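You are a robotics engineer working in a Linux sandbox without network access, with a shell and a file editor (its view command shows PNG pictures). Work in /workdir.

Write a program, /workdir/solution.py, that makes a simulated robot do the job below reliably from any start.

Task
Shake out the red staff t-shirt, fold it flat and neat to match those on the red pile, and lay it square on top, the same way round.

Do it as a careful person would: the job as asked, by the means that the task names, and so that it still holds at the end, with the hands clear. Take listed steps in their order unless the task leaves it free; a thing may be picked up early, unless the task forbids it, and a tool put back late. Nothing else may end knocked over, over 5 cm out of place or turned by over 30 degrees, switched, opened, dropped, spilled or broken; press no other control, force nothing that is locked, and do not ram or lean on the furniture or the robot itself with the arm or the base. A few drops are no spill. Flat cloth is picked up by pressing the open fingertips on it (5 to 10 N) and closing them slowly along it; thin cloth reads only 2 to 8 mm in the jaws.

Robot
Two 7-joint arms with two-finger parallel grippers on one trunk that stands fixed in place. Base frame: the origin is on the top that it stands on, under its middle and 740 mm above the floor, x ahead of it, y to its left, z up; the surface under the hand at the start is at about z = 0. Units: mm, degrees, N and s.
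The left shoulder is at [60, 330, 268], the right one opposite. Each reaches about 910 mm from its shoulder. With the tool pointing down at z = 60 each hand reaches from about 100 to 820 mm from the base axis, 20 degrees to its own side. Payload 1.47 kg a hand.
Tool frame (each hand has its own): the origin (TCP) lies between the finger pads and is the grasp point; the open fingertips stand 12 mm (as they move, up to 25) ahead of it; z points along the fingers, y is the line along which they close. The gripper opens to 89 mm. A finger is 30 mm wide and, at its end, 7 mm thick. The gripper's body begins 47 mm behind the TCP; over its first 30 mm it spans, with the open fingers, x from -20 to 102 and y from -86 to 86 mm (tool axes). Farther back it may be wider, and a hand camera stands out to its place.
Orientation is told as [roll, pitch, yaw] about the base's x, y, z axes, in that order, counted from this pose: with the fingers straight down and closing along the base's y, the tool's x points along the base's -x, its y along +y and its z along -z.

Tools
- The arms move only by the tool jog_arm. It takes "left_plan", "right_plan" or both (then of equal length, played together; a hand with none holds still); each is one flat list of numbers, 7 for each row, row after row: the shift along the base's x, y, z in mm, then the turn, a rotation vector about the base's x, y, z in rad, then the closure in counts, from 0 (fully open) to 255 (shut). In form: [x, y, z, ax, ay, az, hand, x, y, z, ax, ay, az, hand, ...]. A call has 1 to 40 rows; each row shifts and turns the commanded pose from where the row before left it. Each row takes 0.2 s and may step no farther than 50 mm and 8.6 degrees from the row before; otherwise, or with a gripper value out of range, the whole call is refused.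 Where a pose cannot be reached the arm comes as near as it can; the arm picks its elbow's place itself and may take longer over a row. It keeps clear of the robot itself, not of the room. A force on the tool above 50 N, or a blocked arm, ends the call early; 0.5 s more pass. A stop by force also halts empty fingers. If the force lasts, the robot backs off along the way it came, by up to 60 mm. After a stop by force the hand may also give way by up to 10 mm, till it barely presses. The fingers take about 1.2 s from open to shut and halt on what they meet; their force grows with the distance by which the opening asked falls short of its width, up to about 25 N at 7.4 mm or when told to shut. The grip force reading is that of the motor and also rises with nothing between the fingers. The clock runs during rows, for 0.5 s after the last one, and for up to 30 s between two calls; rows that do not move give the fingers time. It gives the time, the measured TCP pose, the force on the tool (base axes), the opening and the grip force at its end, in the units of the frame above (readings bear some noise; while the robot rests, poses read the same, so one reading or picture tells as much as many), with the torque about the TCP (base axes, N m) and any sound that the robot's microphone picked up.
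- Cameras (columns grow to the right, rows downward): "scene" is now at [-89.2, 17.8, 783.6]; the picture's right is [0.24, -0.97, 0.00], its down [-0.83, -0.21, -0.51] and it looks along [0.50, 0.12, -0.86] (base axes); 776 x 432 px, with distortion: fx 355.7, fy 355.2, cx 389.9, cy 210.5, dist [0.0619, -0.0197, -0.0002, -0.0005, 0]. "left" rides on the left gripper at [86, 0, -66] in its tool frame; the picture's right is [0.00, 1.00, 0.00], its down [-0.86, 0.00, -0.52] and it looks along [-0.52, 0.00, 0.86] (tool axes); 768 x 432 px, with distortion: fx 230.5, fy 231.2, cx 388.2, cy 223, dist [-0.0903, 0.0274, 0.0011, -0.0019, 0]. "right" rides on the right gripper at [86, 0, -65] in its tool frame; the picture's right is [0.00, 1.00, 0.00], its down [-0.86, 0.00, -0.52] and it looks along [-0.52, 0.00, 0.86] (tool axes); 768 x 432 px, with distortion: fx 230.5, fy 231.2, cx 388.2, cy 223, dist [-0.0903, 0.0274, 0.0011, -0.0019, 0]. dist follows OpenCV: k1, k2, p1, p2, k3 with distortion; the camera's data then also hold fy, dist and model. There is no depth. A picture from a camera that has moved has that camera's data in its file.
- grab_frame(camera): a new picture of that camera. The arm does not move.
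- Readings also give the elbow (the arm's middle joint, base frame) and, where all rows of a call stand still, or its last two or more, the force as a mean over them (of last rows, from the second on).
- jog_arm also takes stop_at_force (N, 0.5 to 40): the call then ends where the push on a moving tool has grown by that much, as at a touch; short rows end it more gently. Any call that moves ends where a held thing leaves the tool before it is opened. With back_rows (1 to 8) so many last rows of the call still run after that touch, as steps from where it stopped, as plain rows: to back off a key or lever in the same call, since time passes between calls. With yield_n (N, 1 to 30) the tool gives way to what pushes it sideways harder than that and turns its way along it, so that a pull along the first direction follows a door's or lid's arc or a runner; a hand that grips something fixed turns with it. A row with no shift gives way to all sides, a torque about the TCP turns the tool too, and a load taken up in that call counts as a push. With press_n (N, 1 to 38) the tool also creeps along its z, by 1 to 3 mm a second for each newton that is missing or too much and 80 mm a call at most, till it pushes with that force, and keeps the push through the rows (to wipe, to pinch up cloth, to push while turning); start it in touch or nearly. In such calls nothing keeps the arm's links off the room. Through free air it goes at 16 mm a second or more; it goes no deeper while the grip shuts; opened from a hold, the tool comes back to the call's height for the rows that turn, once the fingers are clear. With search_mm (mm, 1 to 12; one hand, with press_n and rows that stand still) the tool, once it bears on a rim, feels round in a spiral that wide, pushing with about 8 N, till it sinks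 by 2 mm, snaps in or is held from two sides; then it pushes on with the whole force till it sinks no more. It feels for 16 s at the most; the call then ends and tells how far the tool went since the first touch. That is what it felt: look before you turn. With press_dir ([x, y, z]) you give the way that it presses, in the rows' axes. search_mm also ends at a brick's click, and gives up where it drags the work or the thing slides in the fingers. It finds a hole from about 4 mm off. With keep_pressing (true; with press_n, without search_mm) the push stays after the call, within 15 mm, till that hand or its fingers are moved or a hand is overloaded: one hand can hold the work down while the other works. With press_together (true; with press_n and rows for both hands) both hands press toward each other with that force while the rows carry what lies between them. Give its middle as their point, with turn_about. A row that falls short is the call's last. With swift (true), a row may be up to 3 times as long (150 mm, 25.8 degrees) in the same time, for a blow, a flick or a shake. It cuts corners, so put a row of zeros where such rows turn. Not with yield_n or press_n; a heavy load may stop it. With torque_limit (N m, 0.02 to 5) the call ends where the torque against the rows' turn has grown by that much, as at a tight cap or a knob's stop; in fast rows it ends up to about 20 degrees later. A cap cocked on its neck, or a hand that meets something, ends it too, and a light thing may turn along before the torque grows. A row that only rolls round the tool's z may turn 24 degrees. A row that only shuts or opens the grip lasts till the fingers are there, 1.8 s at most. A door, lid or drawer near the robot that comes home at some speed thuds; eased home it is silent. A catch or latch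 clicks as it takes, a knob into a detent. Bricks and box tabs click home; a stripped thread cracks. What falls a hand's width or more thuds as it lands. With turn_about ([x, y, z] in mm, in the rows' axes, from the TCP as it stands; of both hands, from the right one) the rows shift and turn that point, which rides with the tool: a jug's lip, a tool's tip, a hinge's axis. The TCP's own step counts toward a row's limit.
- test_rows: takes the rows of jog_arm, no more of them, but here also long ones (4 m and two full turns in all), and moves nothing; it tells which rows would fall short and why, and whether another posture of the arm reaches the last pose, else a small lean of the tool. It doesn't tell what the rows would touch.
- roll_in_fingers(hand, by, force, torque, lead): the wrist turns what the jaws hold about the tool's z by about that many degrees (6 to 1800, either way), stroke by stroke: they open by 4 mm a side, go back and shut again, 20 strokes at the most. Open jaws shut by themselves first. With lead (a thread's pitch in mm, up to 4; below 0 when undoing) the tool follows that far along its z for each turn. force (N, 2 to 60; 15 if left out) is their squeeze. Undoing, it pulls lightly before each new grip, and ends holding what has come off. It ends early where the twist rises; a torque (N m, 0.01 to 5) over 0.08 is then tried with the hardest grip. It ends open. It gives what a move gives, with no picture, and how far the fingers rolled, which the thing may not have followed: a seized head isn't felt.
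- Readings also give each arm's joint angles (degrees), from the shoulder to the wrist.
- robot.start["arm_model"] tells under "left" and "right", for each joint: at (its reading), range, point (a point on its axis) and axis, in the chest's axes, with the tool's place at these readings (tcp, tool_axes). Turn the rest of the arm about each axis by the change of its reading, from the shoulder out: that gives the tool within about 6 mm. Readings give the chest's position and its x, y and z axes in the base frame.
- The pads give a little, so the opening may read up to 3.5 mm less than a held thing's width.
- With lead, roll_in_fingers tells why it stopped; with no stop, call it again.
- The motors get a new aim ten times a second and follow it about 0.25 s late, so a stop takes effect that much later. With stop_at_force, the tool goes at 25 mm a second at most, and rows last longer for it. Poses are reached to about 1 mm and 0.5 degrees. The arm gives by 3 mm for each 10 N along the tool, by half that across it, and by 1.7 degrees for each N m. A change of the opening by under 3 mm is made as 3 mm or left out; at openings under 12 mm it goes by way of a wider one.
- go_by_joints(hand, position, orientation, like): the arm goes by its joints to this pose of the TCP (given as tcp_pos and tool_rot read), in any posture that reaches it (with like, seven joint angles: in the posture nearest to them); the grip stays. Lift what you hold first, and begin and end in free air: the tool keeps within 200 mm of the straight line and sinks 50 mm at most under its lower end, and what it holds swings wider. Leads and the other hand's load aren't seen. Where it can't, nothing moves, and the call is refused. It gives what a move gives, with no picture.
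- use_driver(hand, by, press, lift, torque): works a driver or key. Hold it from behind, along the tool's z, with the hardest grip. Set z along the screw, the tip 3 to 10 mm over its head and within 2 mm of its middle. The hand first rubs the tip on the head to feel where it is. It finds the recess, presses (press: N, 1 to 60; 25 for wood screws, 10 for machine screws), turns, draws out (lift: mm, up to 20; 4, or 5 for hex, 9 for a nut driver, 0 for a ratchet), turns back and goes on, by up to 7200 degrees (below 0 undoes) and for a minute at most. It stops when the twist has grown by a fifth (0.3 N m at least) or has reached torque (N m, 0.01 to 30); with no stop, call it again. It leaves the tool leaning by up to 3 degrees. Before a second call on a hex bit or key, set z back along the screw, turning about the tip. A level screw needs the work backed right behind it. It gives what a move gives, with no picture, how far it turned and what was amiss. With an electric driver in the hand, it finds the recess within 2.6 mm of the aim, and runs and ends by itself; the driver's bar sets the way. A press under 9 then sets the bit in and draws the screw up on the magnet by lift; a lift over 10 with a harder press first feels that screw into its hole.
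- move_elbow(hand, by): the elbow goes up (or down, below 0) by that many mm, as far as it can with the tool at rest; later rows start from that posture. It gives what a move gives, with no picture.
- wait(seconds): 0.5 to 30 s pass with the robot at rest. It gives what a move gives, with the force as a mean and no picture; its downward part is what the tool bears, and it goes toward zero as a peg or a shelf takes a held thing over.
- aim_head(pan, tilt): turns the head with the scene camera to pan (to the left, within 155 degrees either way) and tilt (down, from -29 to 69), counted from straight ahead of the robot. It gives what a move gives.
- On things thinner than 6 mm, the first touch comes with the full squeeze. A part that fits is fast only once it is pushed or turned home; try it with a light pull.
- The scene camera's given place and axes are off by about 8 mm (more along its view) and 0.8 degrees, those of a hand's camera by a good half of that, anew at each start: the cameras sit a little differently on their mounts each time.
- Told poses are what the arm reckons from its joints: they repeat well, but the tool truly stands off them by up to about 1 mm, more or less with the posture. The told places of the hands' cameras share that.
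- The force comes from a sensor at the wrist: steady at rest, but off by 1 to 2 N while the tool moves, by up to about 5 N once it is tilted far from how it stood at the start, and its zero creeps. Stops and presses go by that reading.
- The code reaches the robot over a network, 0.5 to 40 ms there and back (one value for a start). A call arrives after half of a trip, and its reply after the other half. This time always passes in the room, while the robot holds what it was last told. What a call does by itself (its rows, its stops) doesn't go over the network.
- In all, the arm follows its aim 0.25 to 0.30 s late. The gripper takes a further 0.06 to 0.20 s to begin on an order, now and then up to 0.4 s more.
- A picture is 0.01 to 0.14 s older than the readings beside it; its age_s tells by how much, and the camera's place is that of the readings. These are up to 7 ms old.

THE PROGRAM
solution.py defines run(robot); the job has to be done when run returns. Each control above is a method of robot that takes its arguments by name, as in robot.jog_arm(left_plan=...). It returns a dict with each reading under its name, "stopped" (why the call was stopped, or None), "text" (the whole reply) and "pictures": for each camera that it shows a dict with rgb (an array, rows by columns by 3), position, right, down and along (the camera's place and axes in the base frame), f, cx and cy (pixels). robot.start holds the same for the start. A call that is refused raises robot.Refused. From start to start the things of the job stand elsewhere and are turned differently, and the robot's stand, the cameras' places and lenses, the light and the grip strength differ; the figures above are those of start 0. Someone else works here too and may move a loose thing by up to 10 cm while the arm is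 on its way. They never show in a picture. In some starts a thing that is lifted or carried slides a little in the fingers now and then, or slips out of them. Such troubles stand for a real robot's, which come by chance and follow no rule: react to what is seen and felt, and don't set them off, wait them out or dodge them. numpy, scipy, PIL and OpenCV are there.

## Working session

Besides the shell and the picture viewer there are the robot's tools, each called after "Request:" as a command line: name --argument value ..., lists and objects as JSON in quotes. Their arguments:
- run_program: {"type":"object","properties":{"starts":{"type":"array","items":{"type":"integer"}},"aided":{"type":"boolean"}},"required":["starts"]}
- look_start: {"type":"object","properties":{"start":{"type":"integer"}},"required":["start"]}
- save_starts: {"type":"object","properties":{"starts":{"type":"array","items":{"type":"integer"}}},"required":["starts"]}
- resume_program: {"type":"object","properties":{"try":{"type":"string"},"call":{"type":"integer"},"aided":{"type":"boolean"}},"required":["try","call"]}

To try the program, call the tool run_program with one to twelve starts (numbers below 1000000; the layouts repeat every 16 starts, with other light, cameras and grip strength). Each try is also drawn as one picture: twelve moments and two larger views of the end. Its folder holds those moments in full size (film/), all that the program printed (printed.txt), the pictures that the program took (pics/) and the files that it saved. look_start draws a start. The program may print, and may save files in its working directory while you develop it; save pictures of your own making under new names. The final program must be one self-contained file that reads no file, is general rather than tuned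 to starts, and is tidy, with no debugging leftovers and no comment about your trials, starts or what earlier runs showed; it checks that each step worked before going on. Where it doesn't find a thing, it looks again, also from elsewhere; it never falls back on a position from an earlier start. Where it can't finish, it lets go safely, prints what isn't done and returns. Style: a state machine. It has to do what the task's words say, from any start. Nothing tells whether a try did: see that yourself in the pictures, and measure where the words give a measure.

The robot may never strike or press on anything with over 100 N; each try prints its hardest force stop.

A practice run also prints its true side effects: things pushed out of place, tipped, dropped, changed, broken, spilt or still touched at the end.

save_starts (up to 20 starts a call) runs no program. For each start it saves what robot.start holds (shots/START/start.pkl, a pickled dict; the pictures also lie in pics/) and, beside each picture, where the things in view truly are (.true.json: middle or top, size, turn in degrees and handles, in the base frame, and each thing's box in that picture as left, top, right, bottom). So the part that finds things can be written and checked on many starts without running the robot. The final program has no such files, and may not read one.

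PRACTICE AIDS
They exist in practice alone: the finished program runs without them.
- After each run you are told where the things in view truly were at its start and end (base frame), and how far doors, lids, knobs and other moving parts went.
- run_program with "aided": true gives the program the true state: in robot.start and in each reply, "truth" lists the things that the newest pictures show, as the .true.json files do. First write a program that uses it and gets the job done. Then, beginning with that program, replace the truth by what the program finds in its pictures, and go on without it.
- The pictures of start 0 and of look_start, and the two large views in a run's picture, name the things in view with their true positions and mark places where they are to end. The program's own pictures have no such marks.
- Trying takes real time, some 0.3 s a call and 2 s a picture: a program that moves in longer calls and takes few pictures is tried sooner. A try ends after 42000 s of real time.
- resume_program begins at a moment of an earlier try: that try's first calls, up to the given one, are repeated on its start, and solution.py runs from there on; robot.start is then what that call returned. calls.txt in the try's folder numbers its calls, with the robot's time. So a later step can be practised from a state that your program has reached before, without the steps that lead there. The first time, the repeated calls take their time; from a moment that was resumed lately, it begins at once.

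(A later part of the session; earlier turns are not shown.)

View /workdir/viz/c.png

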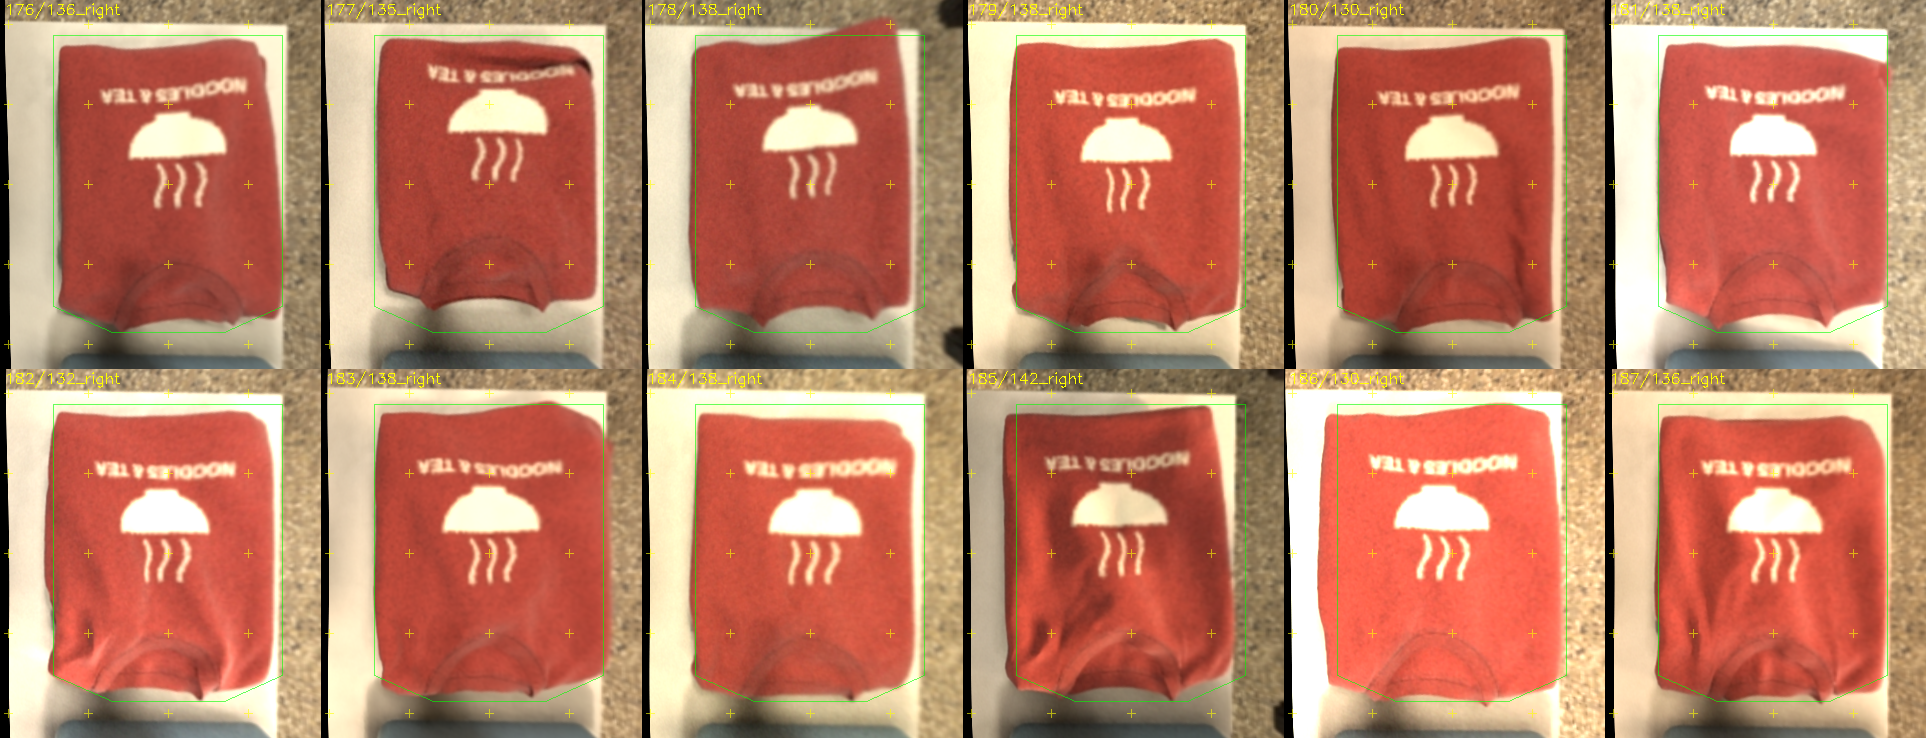

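View /workdir/viz/a.png

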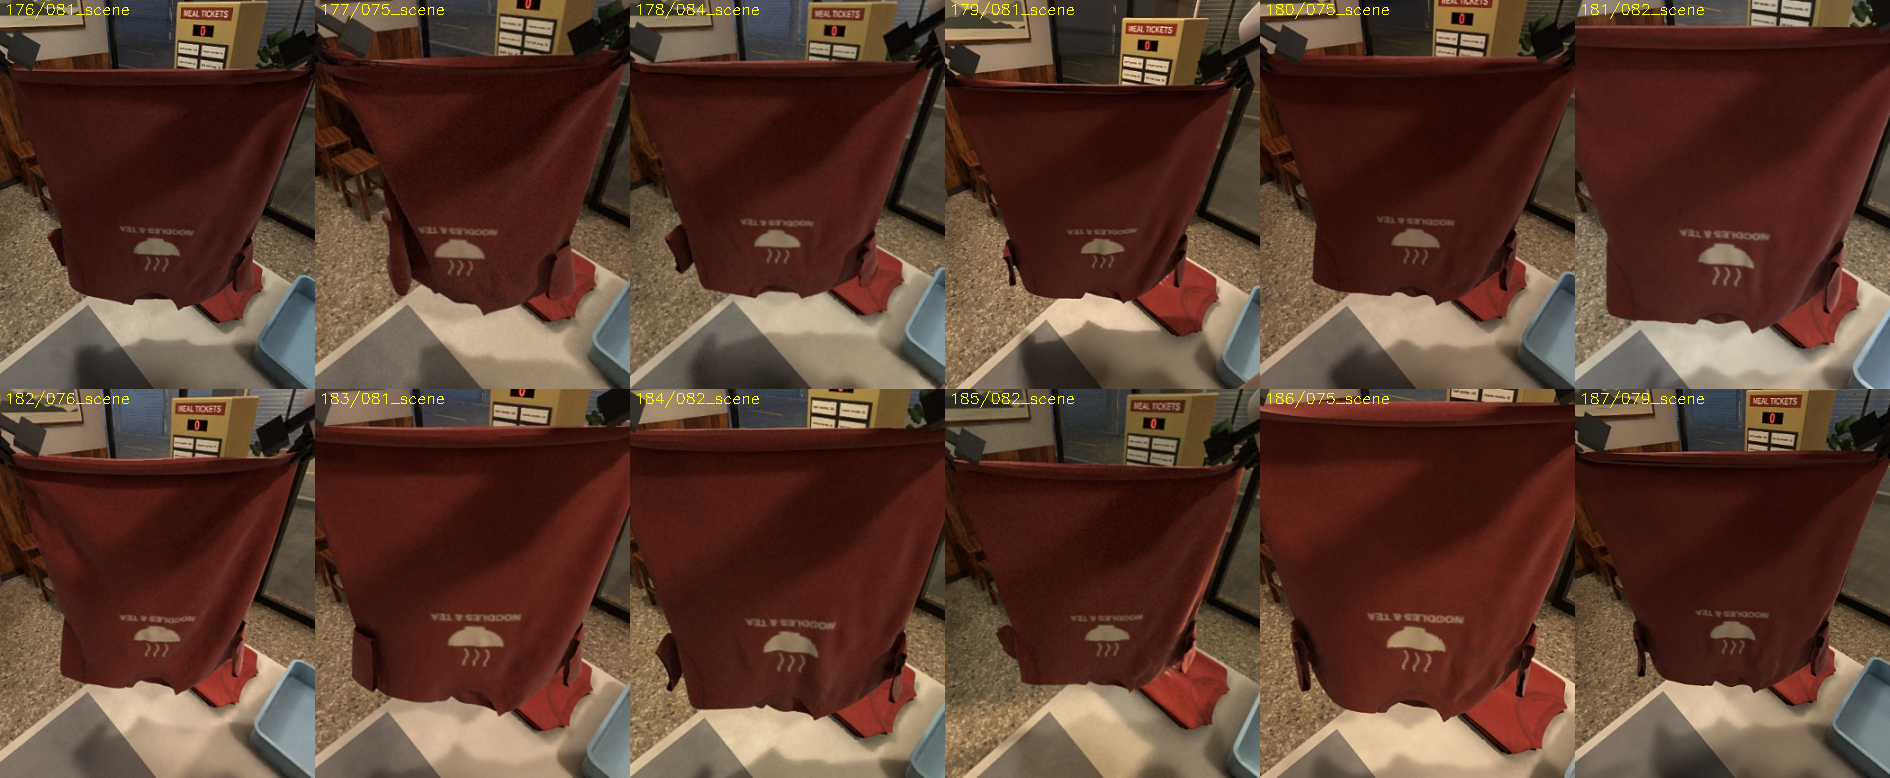

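```bash
cd /workdir; for s in 177 178 176; do sed -n '/== fold_sides/,/== pat/p' runs/030_start$s/log.txt | cut -c1-150 | tail -17; done; grep -n "" runs/030_start177/calls.txt | sed -n 92,106p; python tools/sheet.py viz/b.png 6 45 0.55 240,290,110 030 all fold_sides:right:0; python tools/sheet.py viz/a.png 6 39 0.55 280,290,130 030 all fold_in_half:right:0; python - <<'E'
import cv2,numpy as np
a=cv2.imread('/workdir/viz/a.png'); b=cv2.imread('/workdir/viz/b.png'); cv2.imwrite('/workdir/viz/a.png',np.vstack([a,b]))
E
```

```text
jog t=160.2 L[489, 59, 34][0, 0, 47] F[0.2, -0.8, 0.2] w59.1 R[316, -115, 34][0, 0, -133] F[0.2, -0.1, 0.5] w59.1 
    q [42, 25, -10, 120, 7, 36, -106] [21, -1, 19, 157, 1, 24, -8]
jog t=161.6 L[489, 59, 26][0, 0, 47] F[-0.7, 0.4, 4.2] w59.7 R[316, -115, 28][0, 0, -133] F[-0.8, -0.6, 4.0] w59.1 
    q [41, 26, -9, 120, 7, 35, -106] [21, 0, 19, 157, 0, 22, -7]
jog t=164.3 L[490, 59, 30][0, 0, 47] F[0.2, -0.4, 6.5] w6.8 R[317, -114, 32][0, 0, -133] F[0.9, 0.4, 5.0] w6.8 
    q [42, 25, -9, 120, 6, 35, -106] [21, 0, 19, 157, 1, 23, -8]
jog t=169.1 L[536, 259, 556][-18, -12, 49] F[-0.5, -0.9, -0.3] w6.8 R[371, 69, 556][-2, 24, -133] F[0.7, 0.5, -0.7] w6.8 
    q [27, -5, -17, 74, -2, 89, -123] [26, -2, 25, 72, 2, 86, 4]
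  pic scene own [[415, 96, 106], [351, 71, 513], [414, 166, 363], [474, 91, 70]] neck [352, 41, 423] top 566.0 corners [[538, 308, 479], [335, 26, 348
follow (array([-1.,  1.,  0.]), -0.4, 1, -1)
jog t=172.0 L[531, -40, 573][-41, -3, 48] F[-0.3, -0.4, -0.8] w6.5 R[374, -231, 580][3, 5, -133] F[0.2, 0.1, -0.5] w6.8 
    q [38, 2, 0, 76, 0, 61, -95] [14, -13, 3, 70, 1, 117, -30]
jog t=178.1 L[572, -28, 75][-30, 0, 47] F[1.1, -1.4, 3.1] w5.9 R[408, -212, 74][30, 0, -133] F[0.6, -0.4, 1.4] w6.5 
    q [27, 29, 9, 118, 13, 3, -112] [7, -4, 22, 154, -56, 33, 30]
jog t=180.7 L[536, 5, 132][-30, 0, 47] F[-0.2, -0.2, 0.0] w36.7 R[372, -179, 134][30, 0, -133] F[0.1, -0.1, 0.2] w36.5 
    q [24, 14, 11, 129, 14, 8, -113] [16, -18, 24, 155, -34, 43, 18]
== pat
jog t=164.6 L[465, 17, 26][0, -1, 47] F[-0.5, 0.5, 3.6] w59.6 R[292, -158, 26][0, 0, -134] F[-0.7, 0.1, 2.5] w59.2 
    q [45, 26, -7, 119, 4, 35, -98] [15, -7, 23, 166, 8, 21, -16]
jog t=165.9 L[465, 17, 26][0, -1, 47] F[-1.0, 0.7, 5.5] w59.6 R[292, -157, 26][0, 0, -134] F[-0.9, -0.8, 5.2] w59.2 
    q [45, 26, -7, 119, 4, 35, -98] [15, -7, 23, 166, 8, 21, -15]
jog t=168.6 L[466, 16, 29][0, 0, 47] F[-0.6, 0.2, 6.9] w7.2 R[293, -156, 29][0, 0, -134] F[0.3, 0.4, 5.1] w5.6 
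    q [44, 26, -7, 119, 4, 35, -98] [16, -8, 23, 165, 8, 22, -16]
jog t=173.6 L[508, 223, 556][-15, -9, 48] F[-0.5, 0.1, 0.9] w6.8 R[341, 34, 558][-2, 18, -134] F[0.6, 1.2, -1.3] w5.6 
    q [30, -5, -14, 72, -2, 95, -119] [20, -5, 28, 71, 4, 96, 4]
  pic scene own [[364, 68, 151], [335, 57, 478], [352, 124, 387], [427, 80, 54]] neck [342, -22, 400] top 565.0 corners [[483, 275, 481], [298, 11, 53
follow (array([-1.,  1.,  0.]), -0.7, 1, 0)
jog t=176.3 L[503, -71, 573][-42, -1, 47] F[0.2, 2.0, 0.9] w6.5 R[346, -263, 581][1, 2, -134] F[0.0, 0.6, -0.4] w5.6 
    q [40, 1, 2, 77, 0, 60, -91] [10, -15, 2, 70, 1, 123, -34]
jog t=182.3 L[538, -64, 74][-30, 0, 46] F[1.2, 1.2, 3.3] w6.5 R[375, -250, 74][30, 0, -134] F[-0.7, -0.9, 2.4] w5.6 
    q [34, 28, 6, 120, -1, 2, -95] [-6, -15, 32, 164, -49, 26, 24]
jog t=184.8 L[502, -30, 133][-30, 0, 46] F[0.3, 1.8, 1.3] w36.4 R[339, -216, 134][30, 0, -134] F[-0.5, -0.8, 0.3] w36.7 
    q [27, 14, 12, 131, 2, 7, -97] [13, -31, 27, 165, -24, 42, 9]
== pat
jog t=151.6 L[469, 99, 34][0, 0, 47] F[-0.2, 0.1, 0.5] w59.3 R[295, -76, 35][0, 0, -133] F[0.3, -0.1, 0.6] w59.3 
    q [54, 21, -24, 128, 15, 34, -115] [27, 1, 20, 154, -1, 25, 1]
jog t=152.9 L[469, 98, 26][0, 0, 47] F[-1.0, 0.6, 4.9] w59.7 R[295, -75, 26][0, 0, -133] F[-0.2, -0.1, 4.3] w59.3 
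    q [54, 22, -24, 128, 16, 32, -116] [27, 3, 20, 154, -3, 23, 2]
jog t=155.6 L[470, 97, 30][0, 0, 47] F[0.8, -0.2, 5.3] w7.6 R[296, -75, 30][0, 0, -134] F[1.7, 0.6, 4.2] w8.0 
    q [54, 21, -24, 128, 16, 32, -115] [27, 2, 20, 154, -2, 24, 2]
jog t=160.5 L[506, 292, 557][-12, -10, 48] F[-0.1, -0.7, -0.4] w7.2 R[339, 101, 557][-5, 25, -134] F[1.2, 1.1, -1.1] w7.6 
    q [50, -6, -40, 71, -6, 99, -125] [30, -3, 25, 74, 2, 83, 9]
  pic scene own [[327, 116, 168], [327, 129, 491], [347, 164, 375], [404, 134, 63]] neck [346, 45, 399] top 564.0 corners [[478, 337, 479], [293, 84, 
follow (array([-1.,  1.,  0.]), 1.3, 0, 3)
jog t=163.3 L[502, -4, 575][-35, -4, 48] F[1.1, -0.5, -0.4] w7.2 R[343, -193, 581][2, 5, -133] F[0.6, 0.3, -0.6] w7.6 
    q [58, -2, -20, 76, -1, 71, -96] [20, -16, 4, 72, 2, 118, -23]
jog t=169.7 L[537, 6, 74][-30, 0, 47] F[1.5, -1.0, 1.7] w6.8 R[373, -179, 75][30, 0, -133] F[0.3, -0.3, 2.3] w7.6 
    q [39, 23, 0, 125, 51, 3, -145] [10, -6, 28, 155, -49, 36, 33]
jog t=172.2 L[502, 42, 133][-30, 0, 47] F[1.3, 0.0, -0.1] w36.9 R[338, -147, 133][30, 0, -133] F[0.7, -0.1, 0.1] w36.9 
    q [47, 7, -11, 137, 37, 8, -132] [23, -18, 27, 154, -30, 48, 23]
== pat
92:92 169.1 s jog_arm
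93:93 169.1 s grab_frame
94:94 172.0 s jog_arm
95:95 178.1 s jog_arm
96:96 180.7 s jog_arm
97:97 182.5 s jog_arm
98:98 185.0 s jog_arm
99:99 186.4 s jog_arm
100:100 187.7 s jog_arm
101:101 189.1 s jog_arm
102:102 190.1 s jog_arm
103:103 192.3 s jog_arm
104:104 193.7 s jog_arm
105:105 195.1 s jog_arm
106:106 196.4 s jog_arm
(530, 1920, 3)
(618, 1920, 3)
```

View /workdir/viz/a.png

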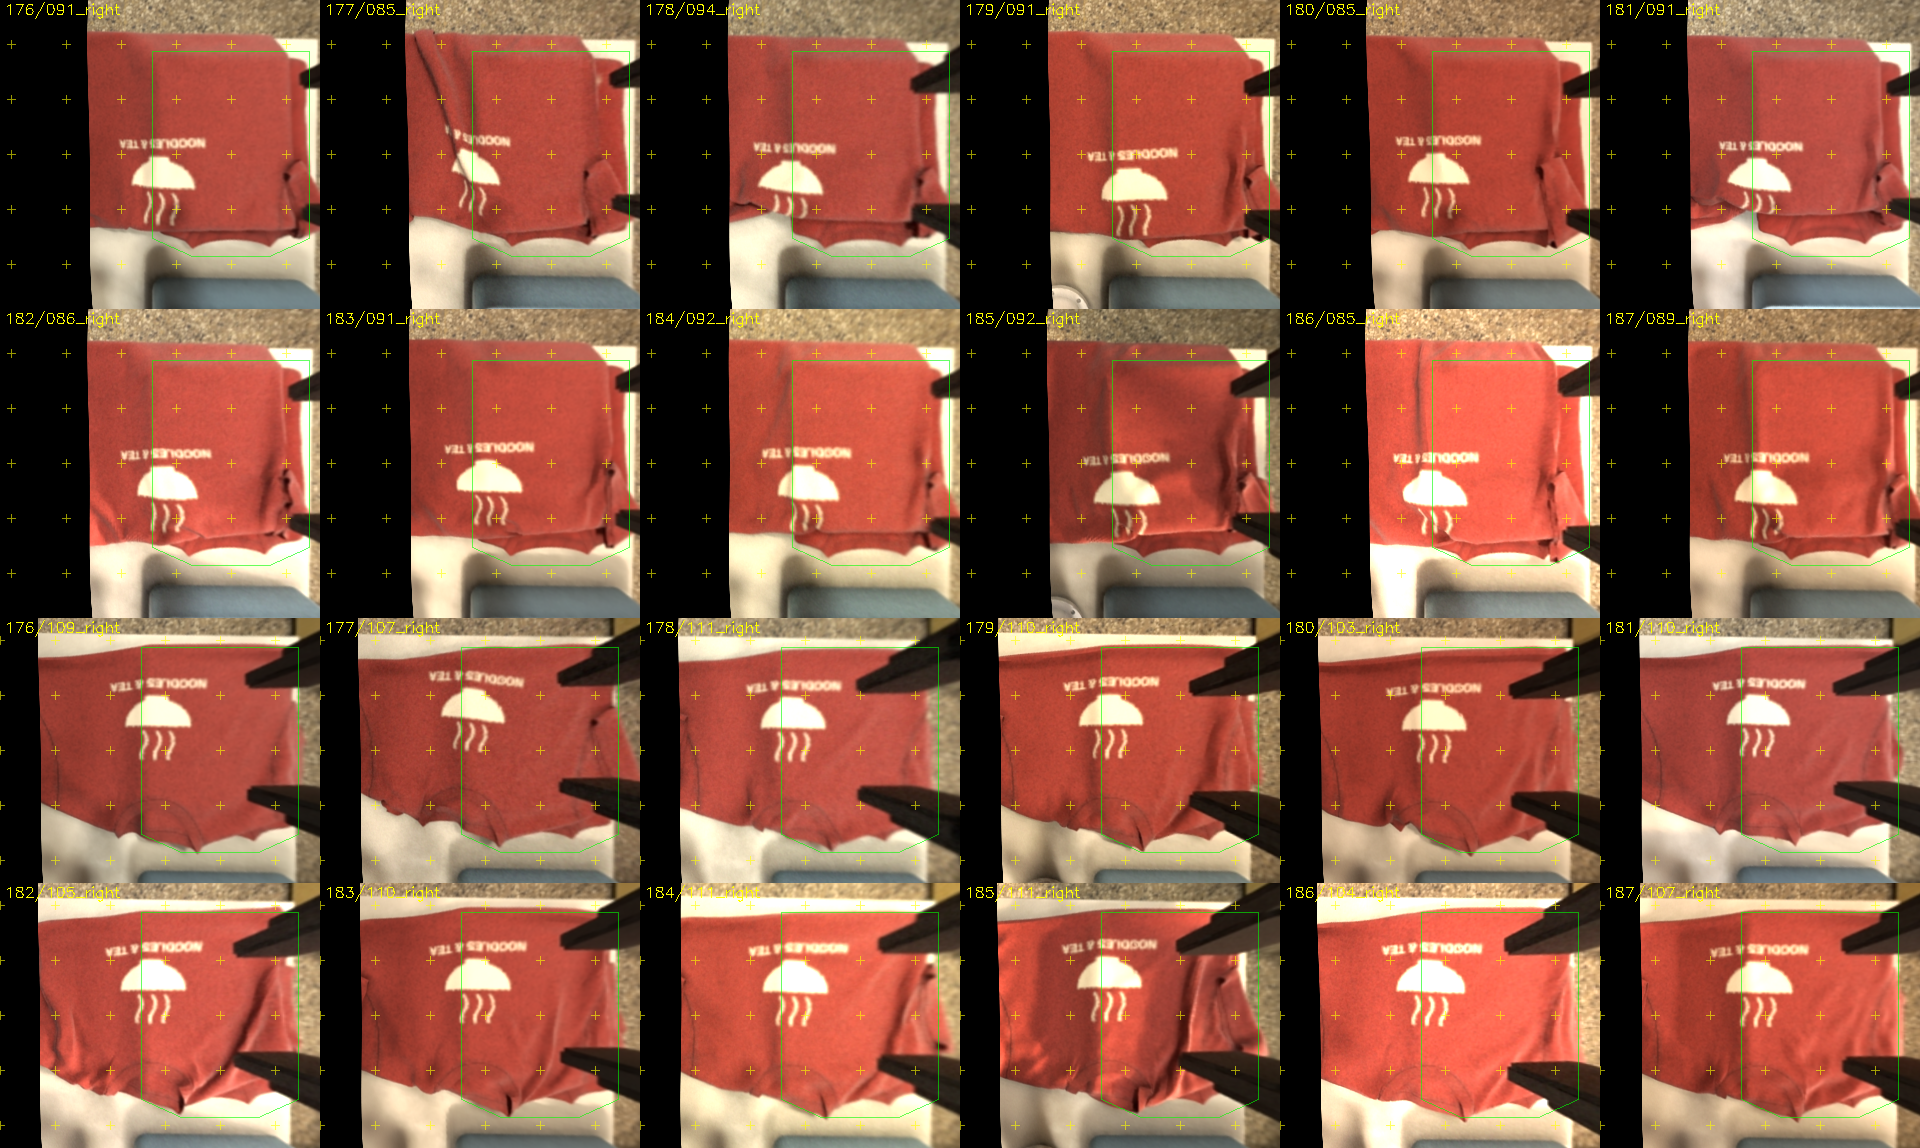

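```bash
cd /workdir && wc -l dev/*.py && ls
```

```text
   137 dev/arms.py
   148 dev/base.py
    24 dev/build.py
   930 dev/core.py
    29 dev/e1.py
     3 dev/e2.py
    32 dev/exp.py
    73 dev/fake.py
   478 dev/job.py
   888 dev/last_dev.py
     4 dev/mk.py
   167 dev/see.py
    18 dev/t1.py
    11 dev/t2.py
    12 dev/t3.py
    21 dev/t4.py
    17 dev/t5.py
    11 dev/t6.py
    18 dev/t7.py
    17 dev/t8.py
    11 dev/t9.py
    49 dev/x.py
  3098 total
dev
dev_v1
dev_v2
dev_v3
dev_v4
dev_v5
pics
runs
shots
solution.py
start0
tools
viz
```

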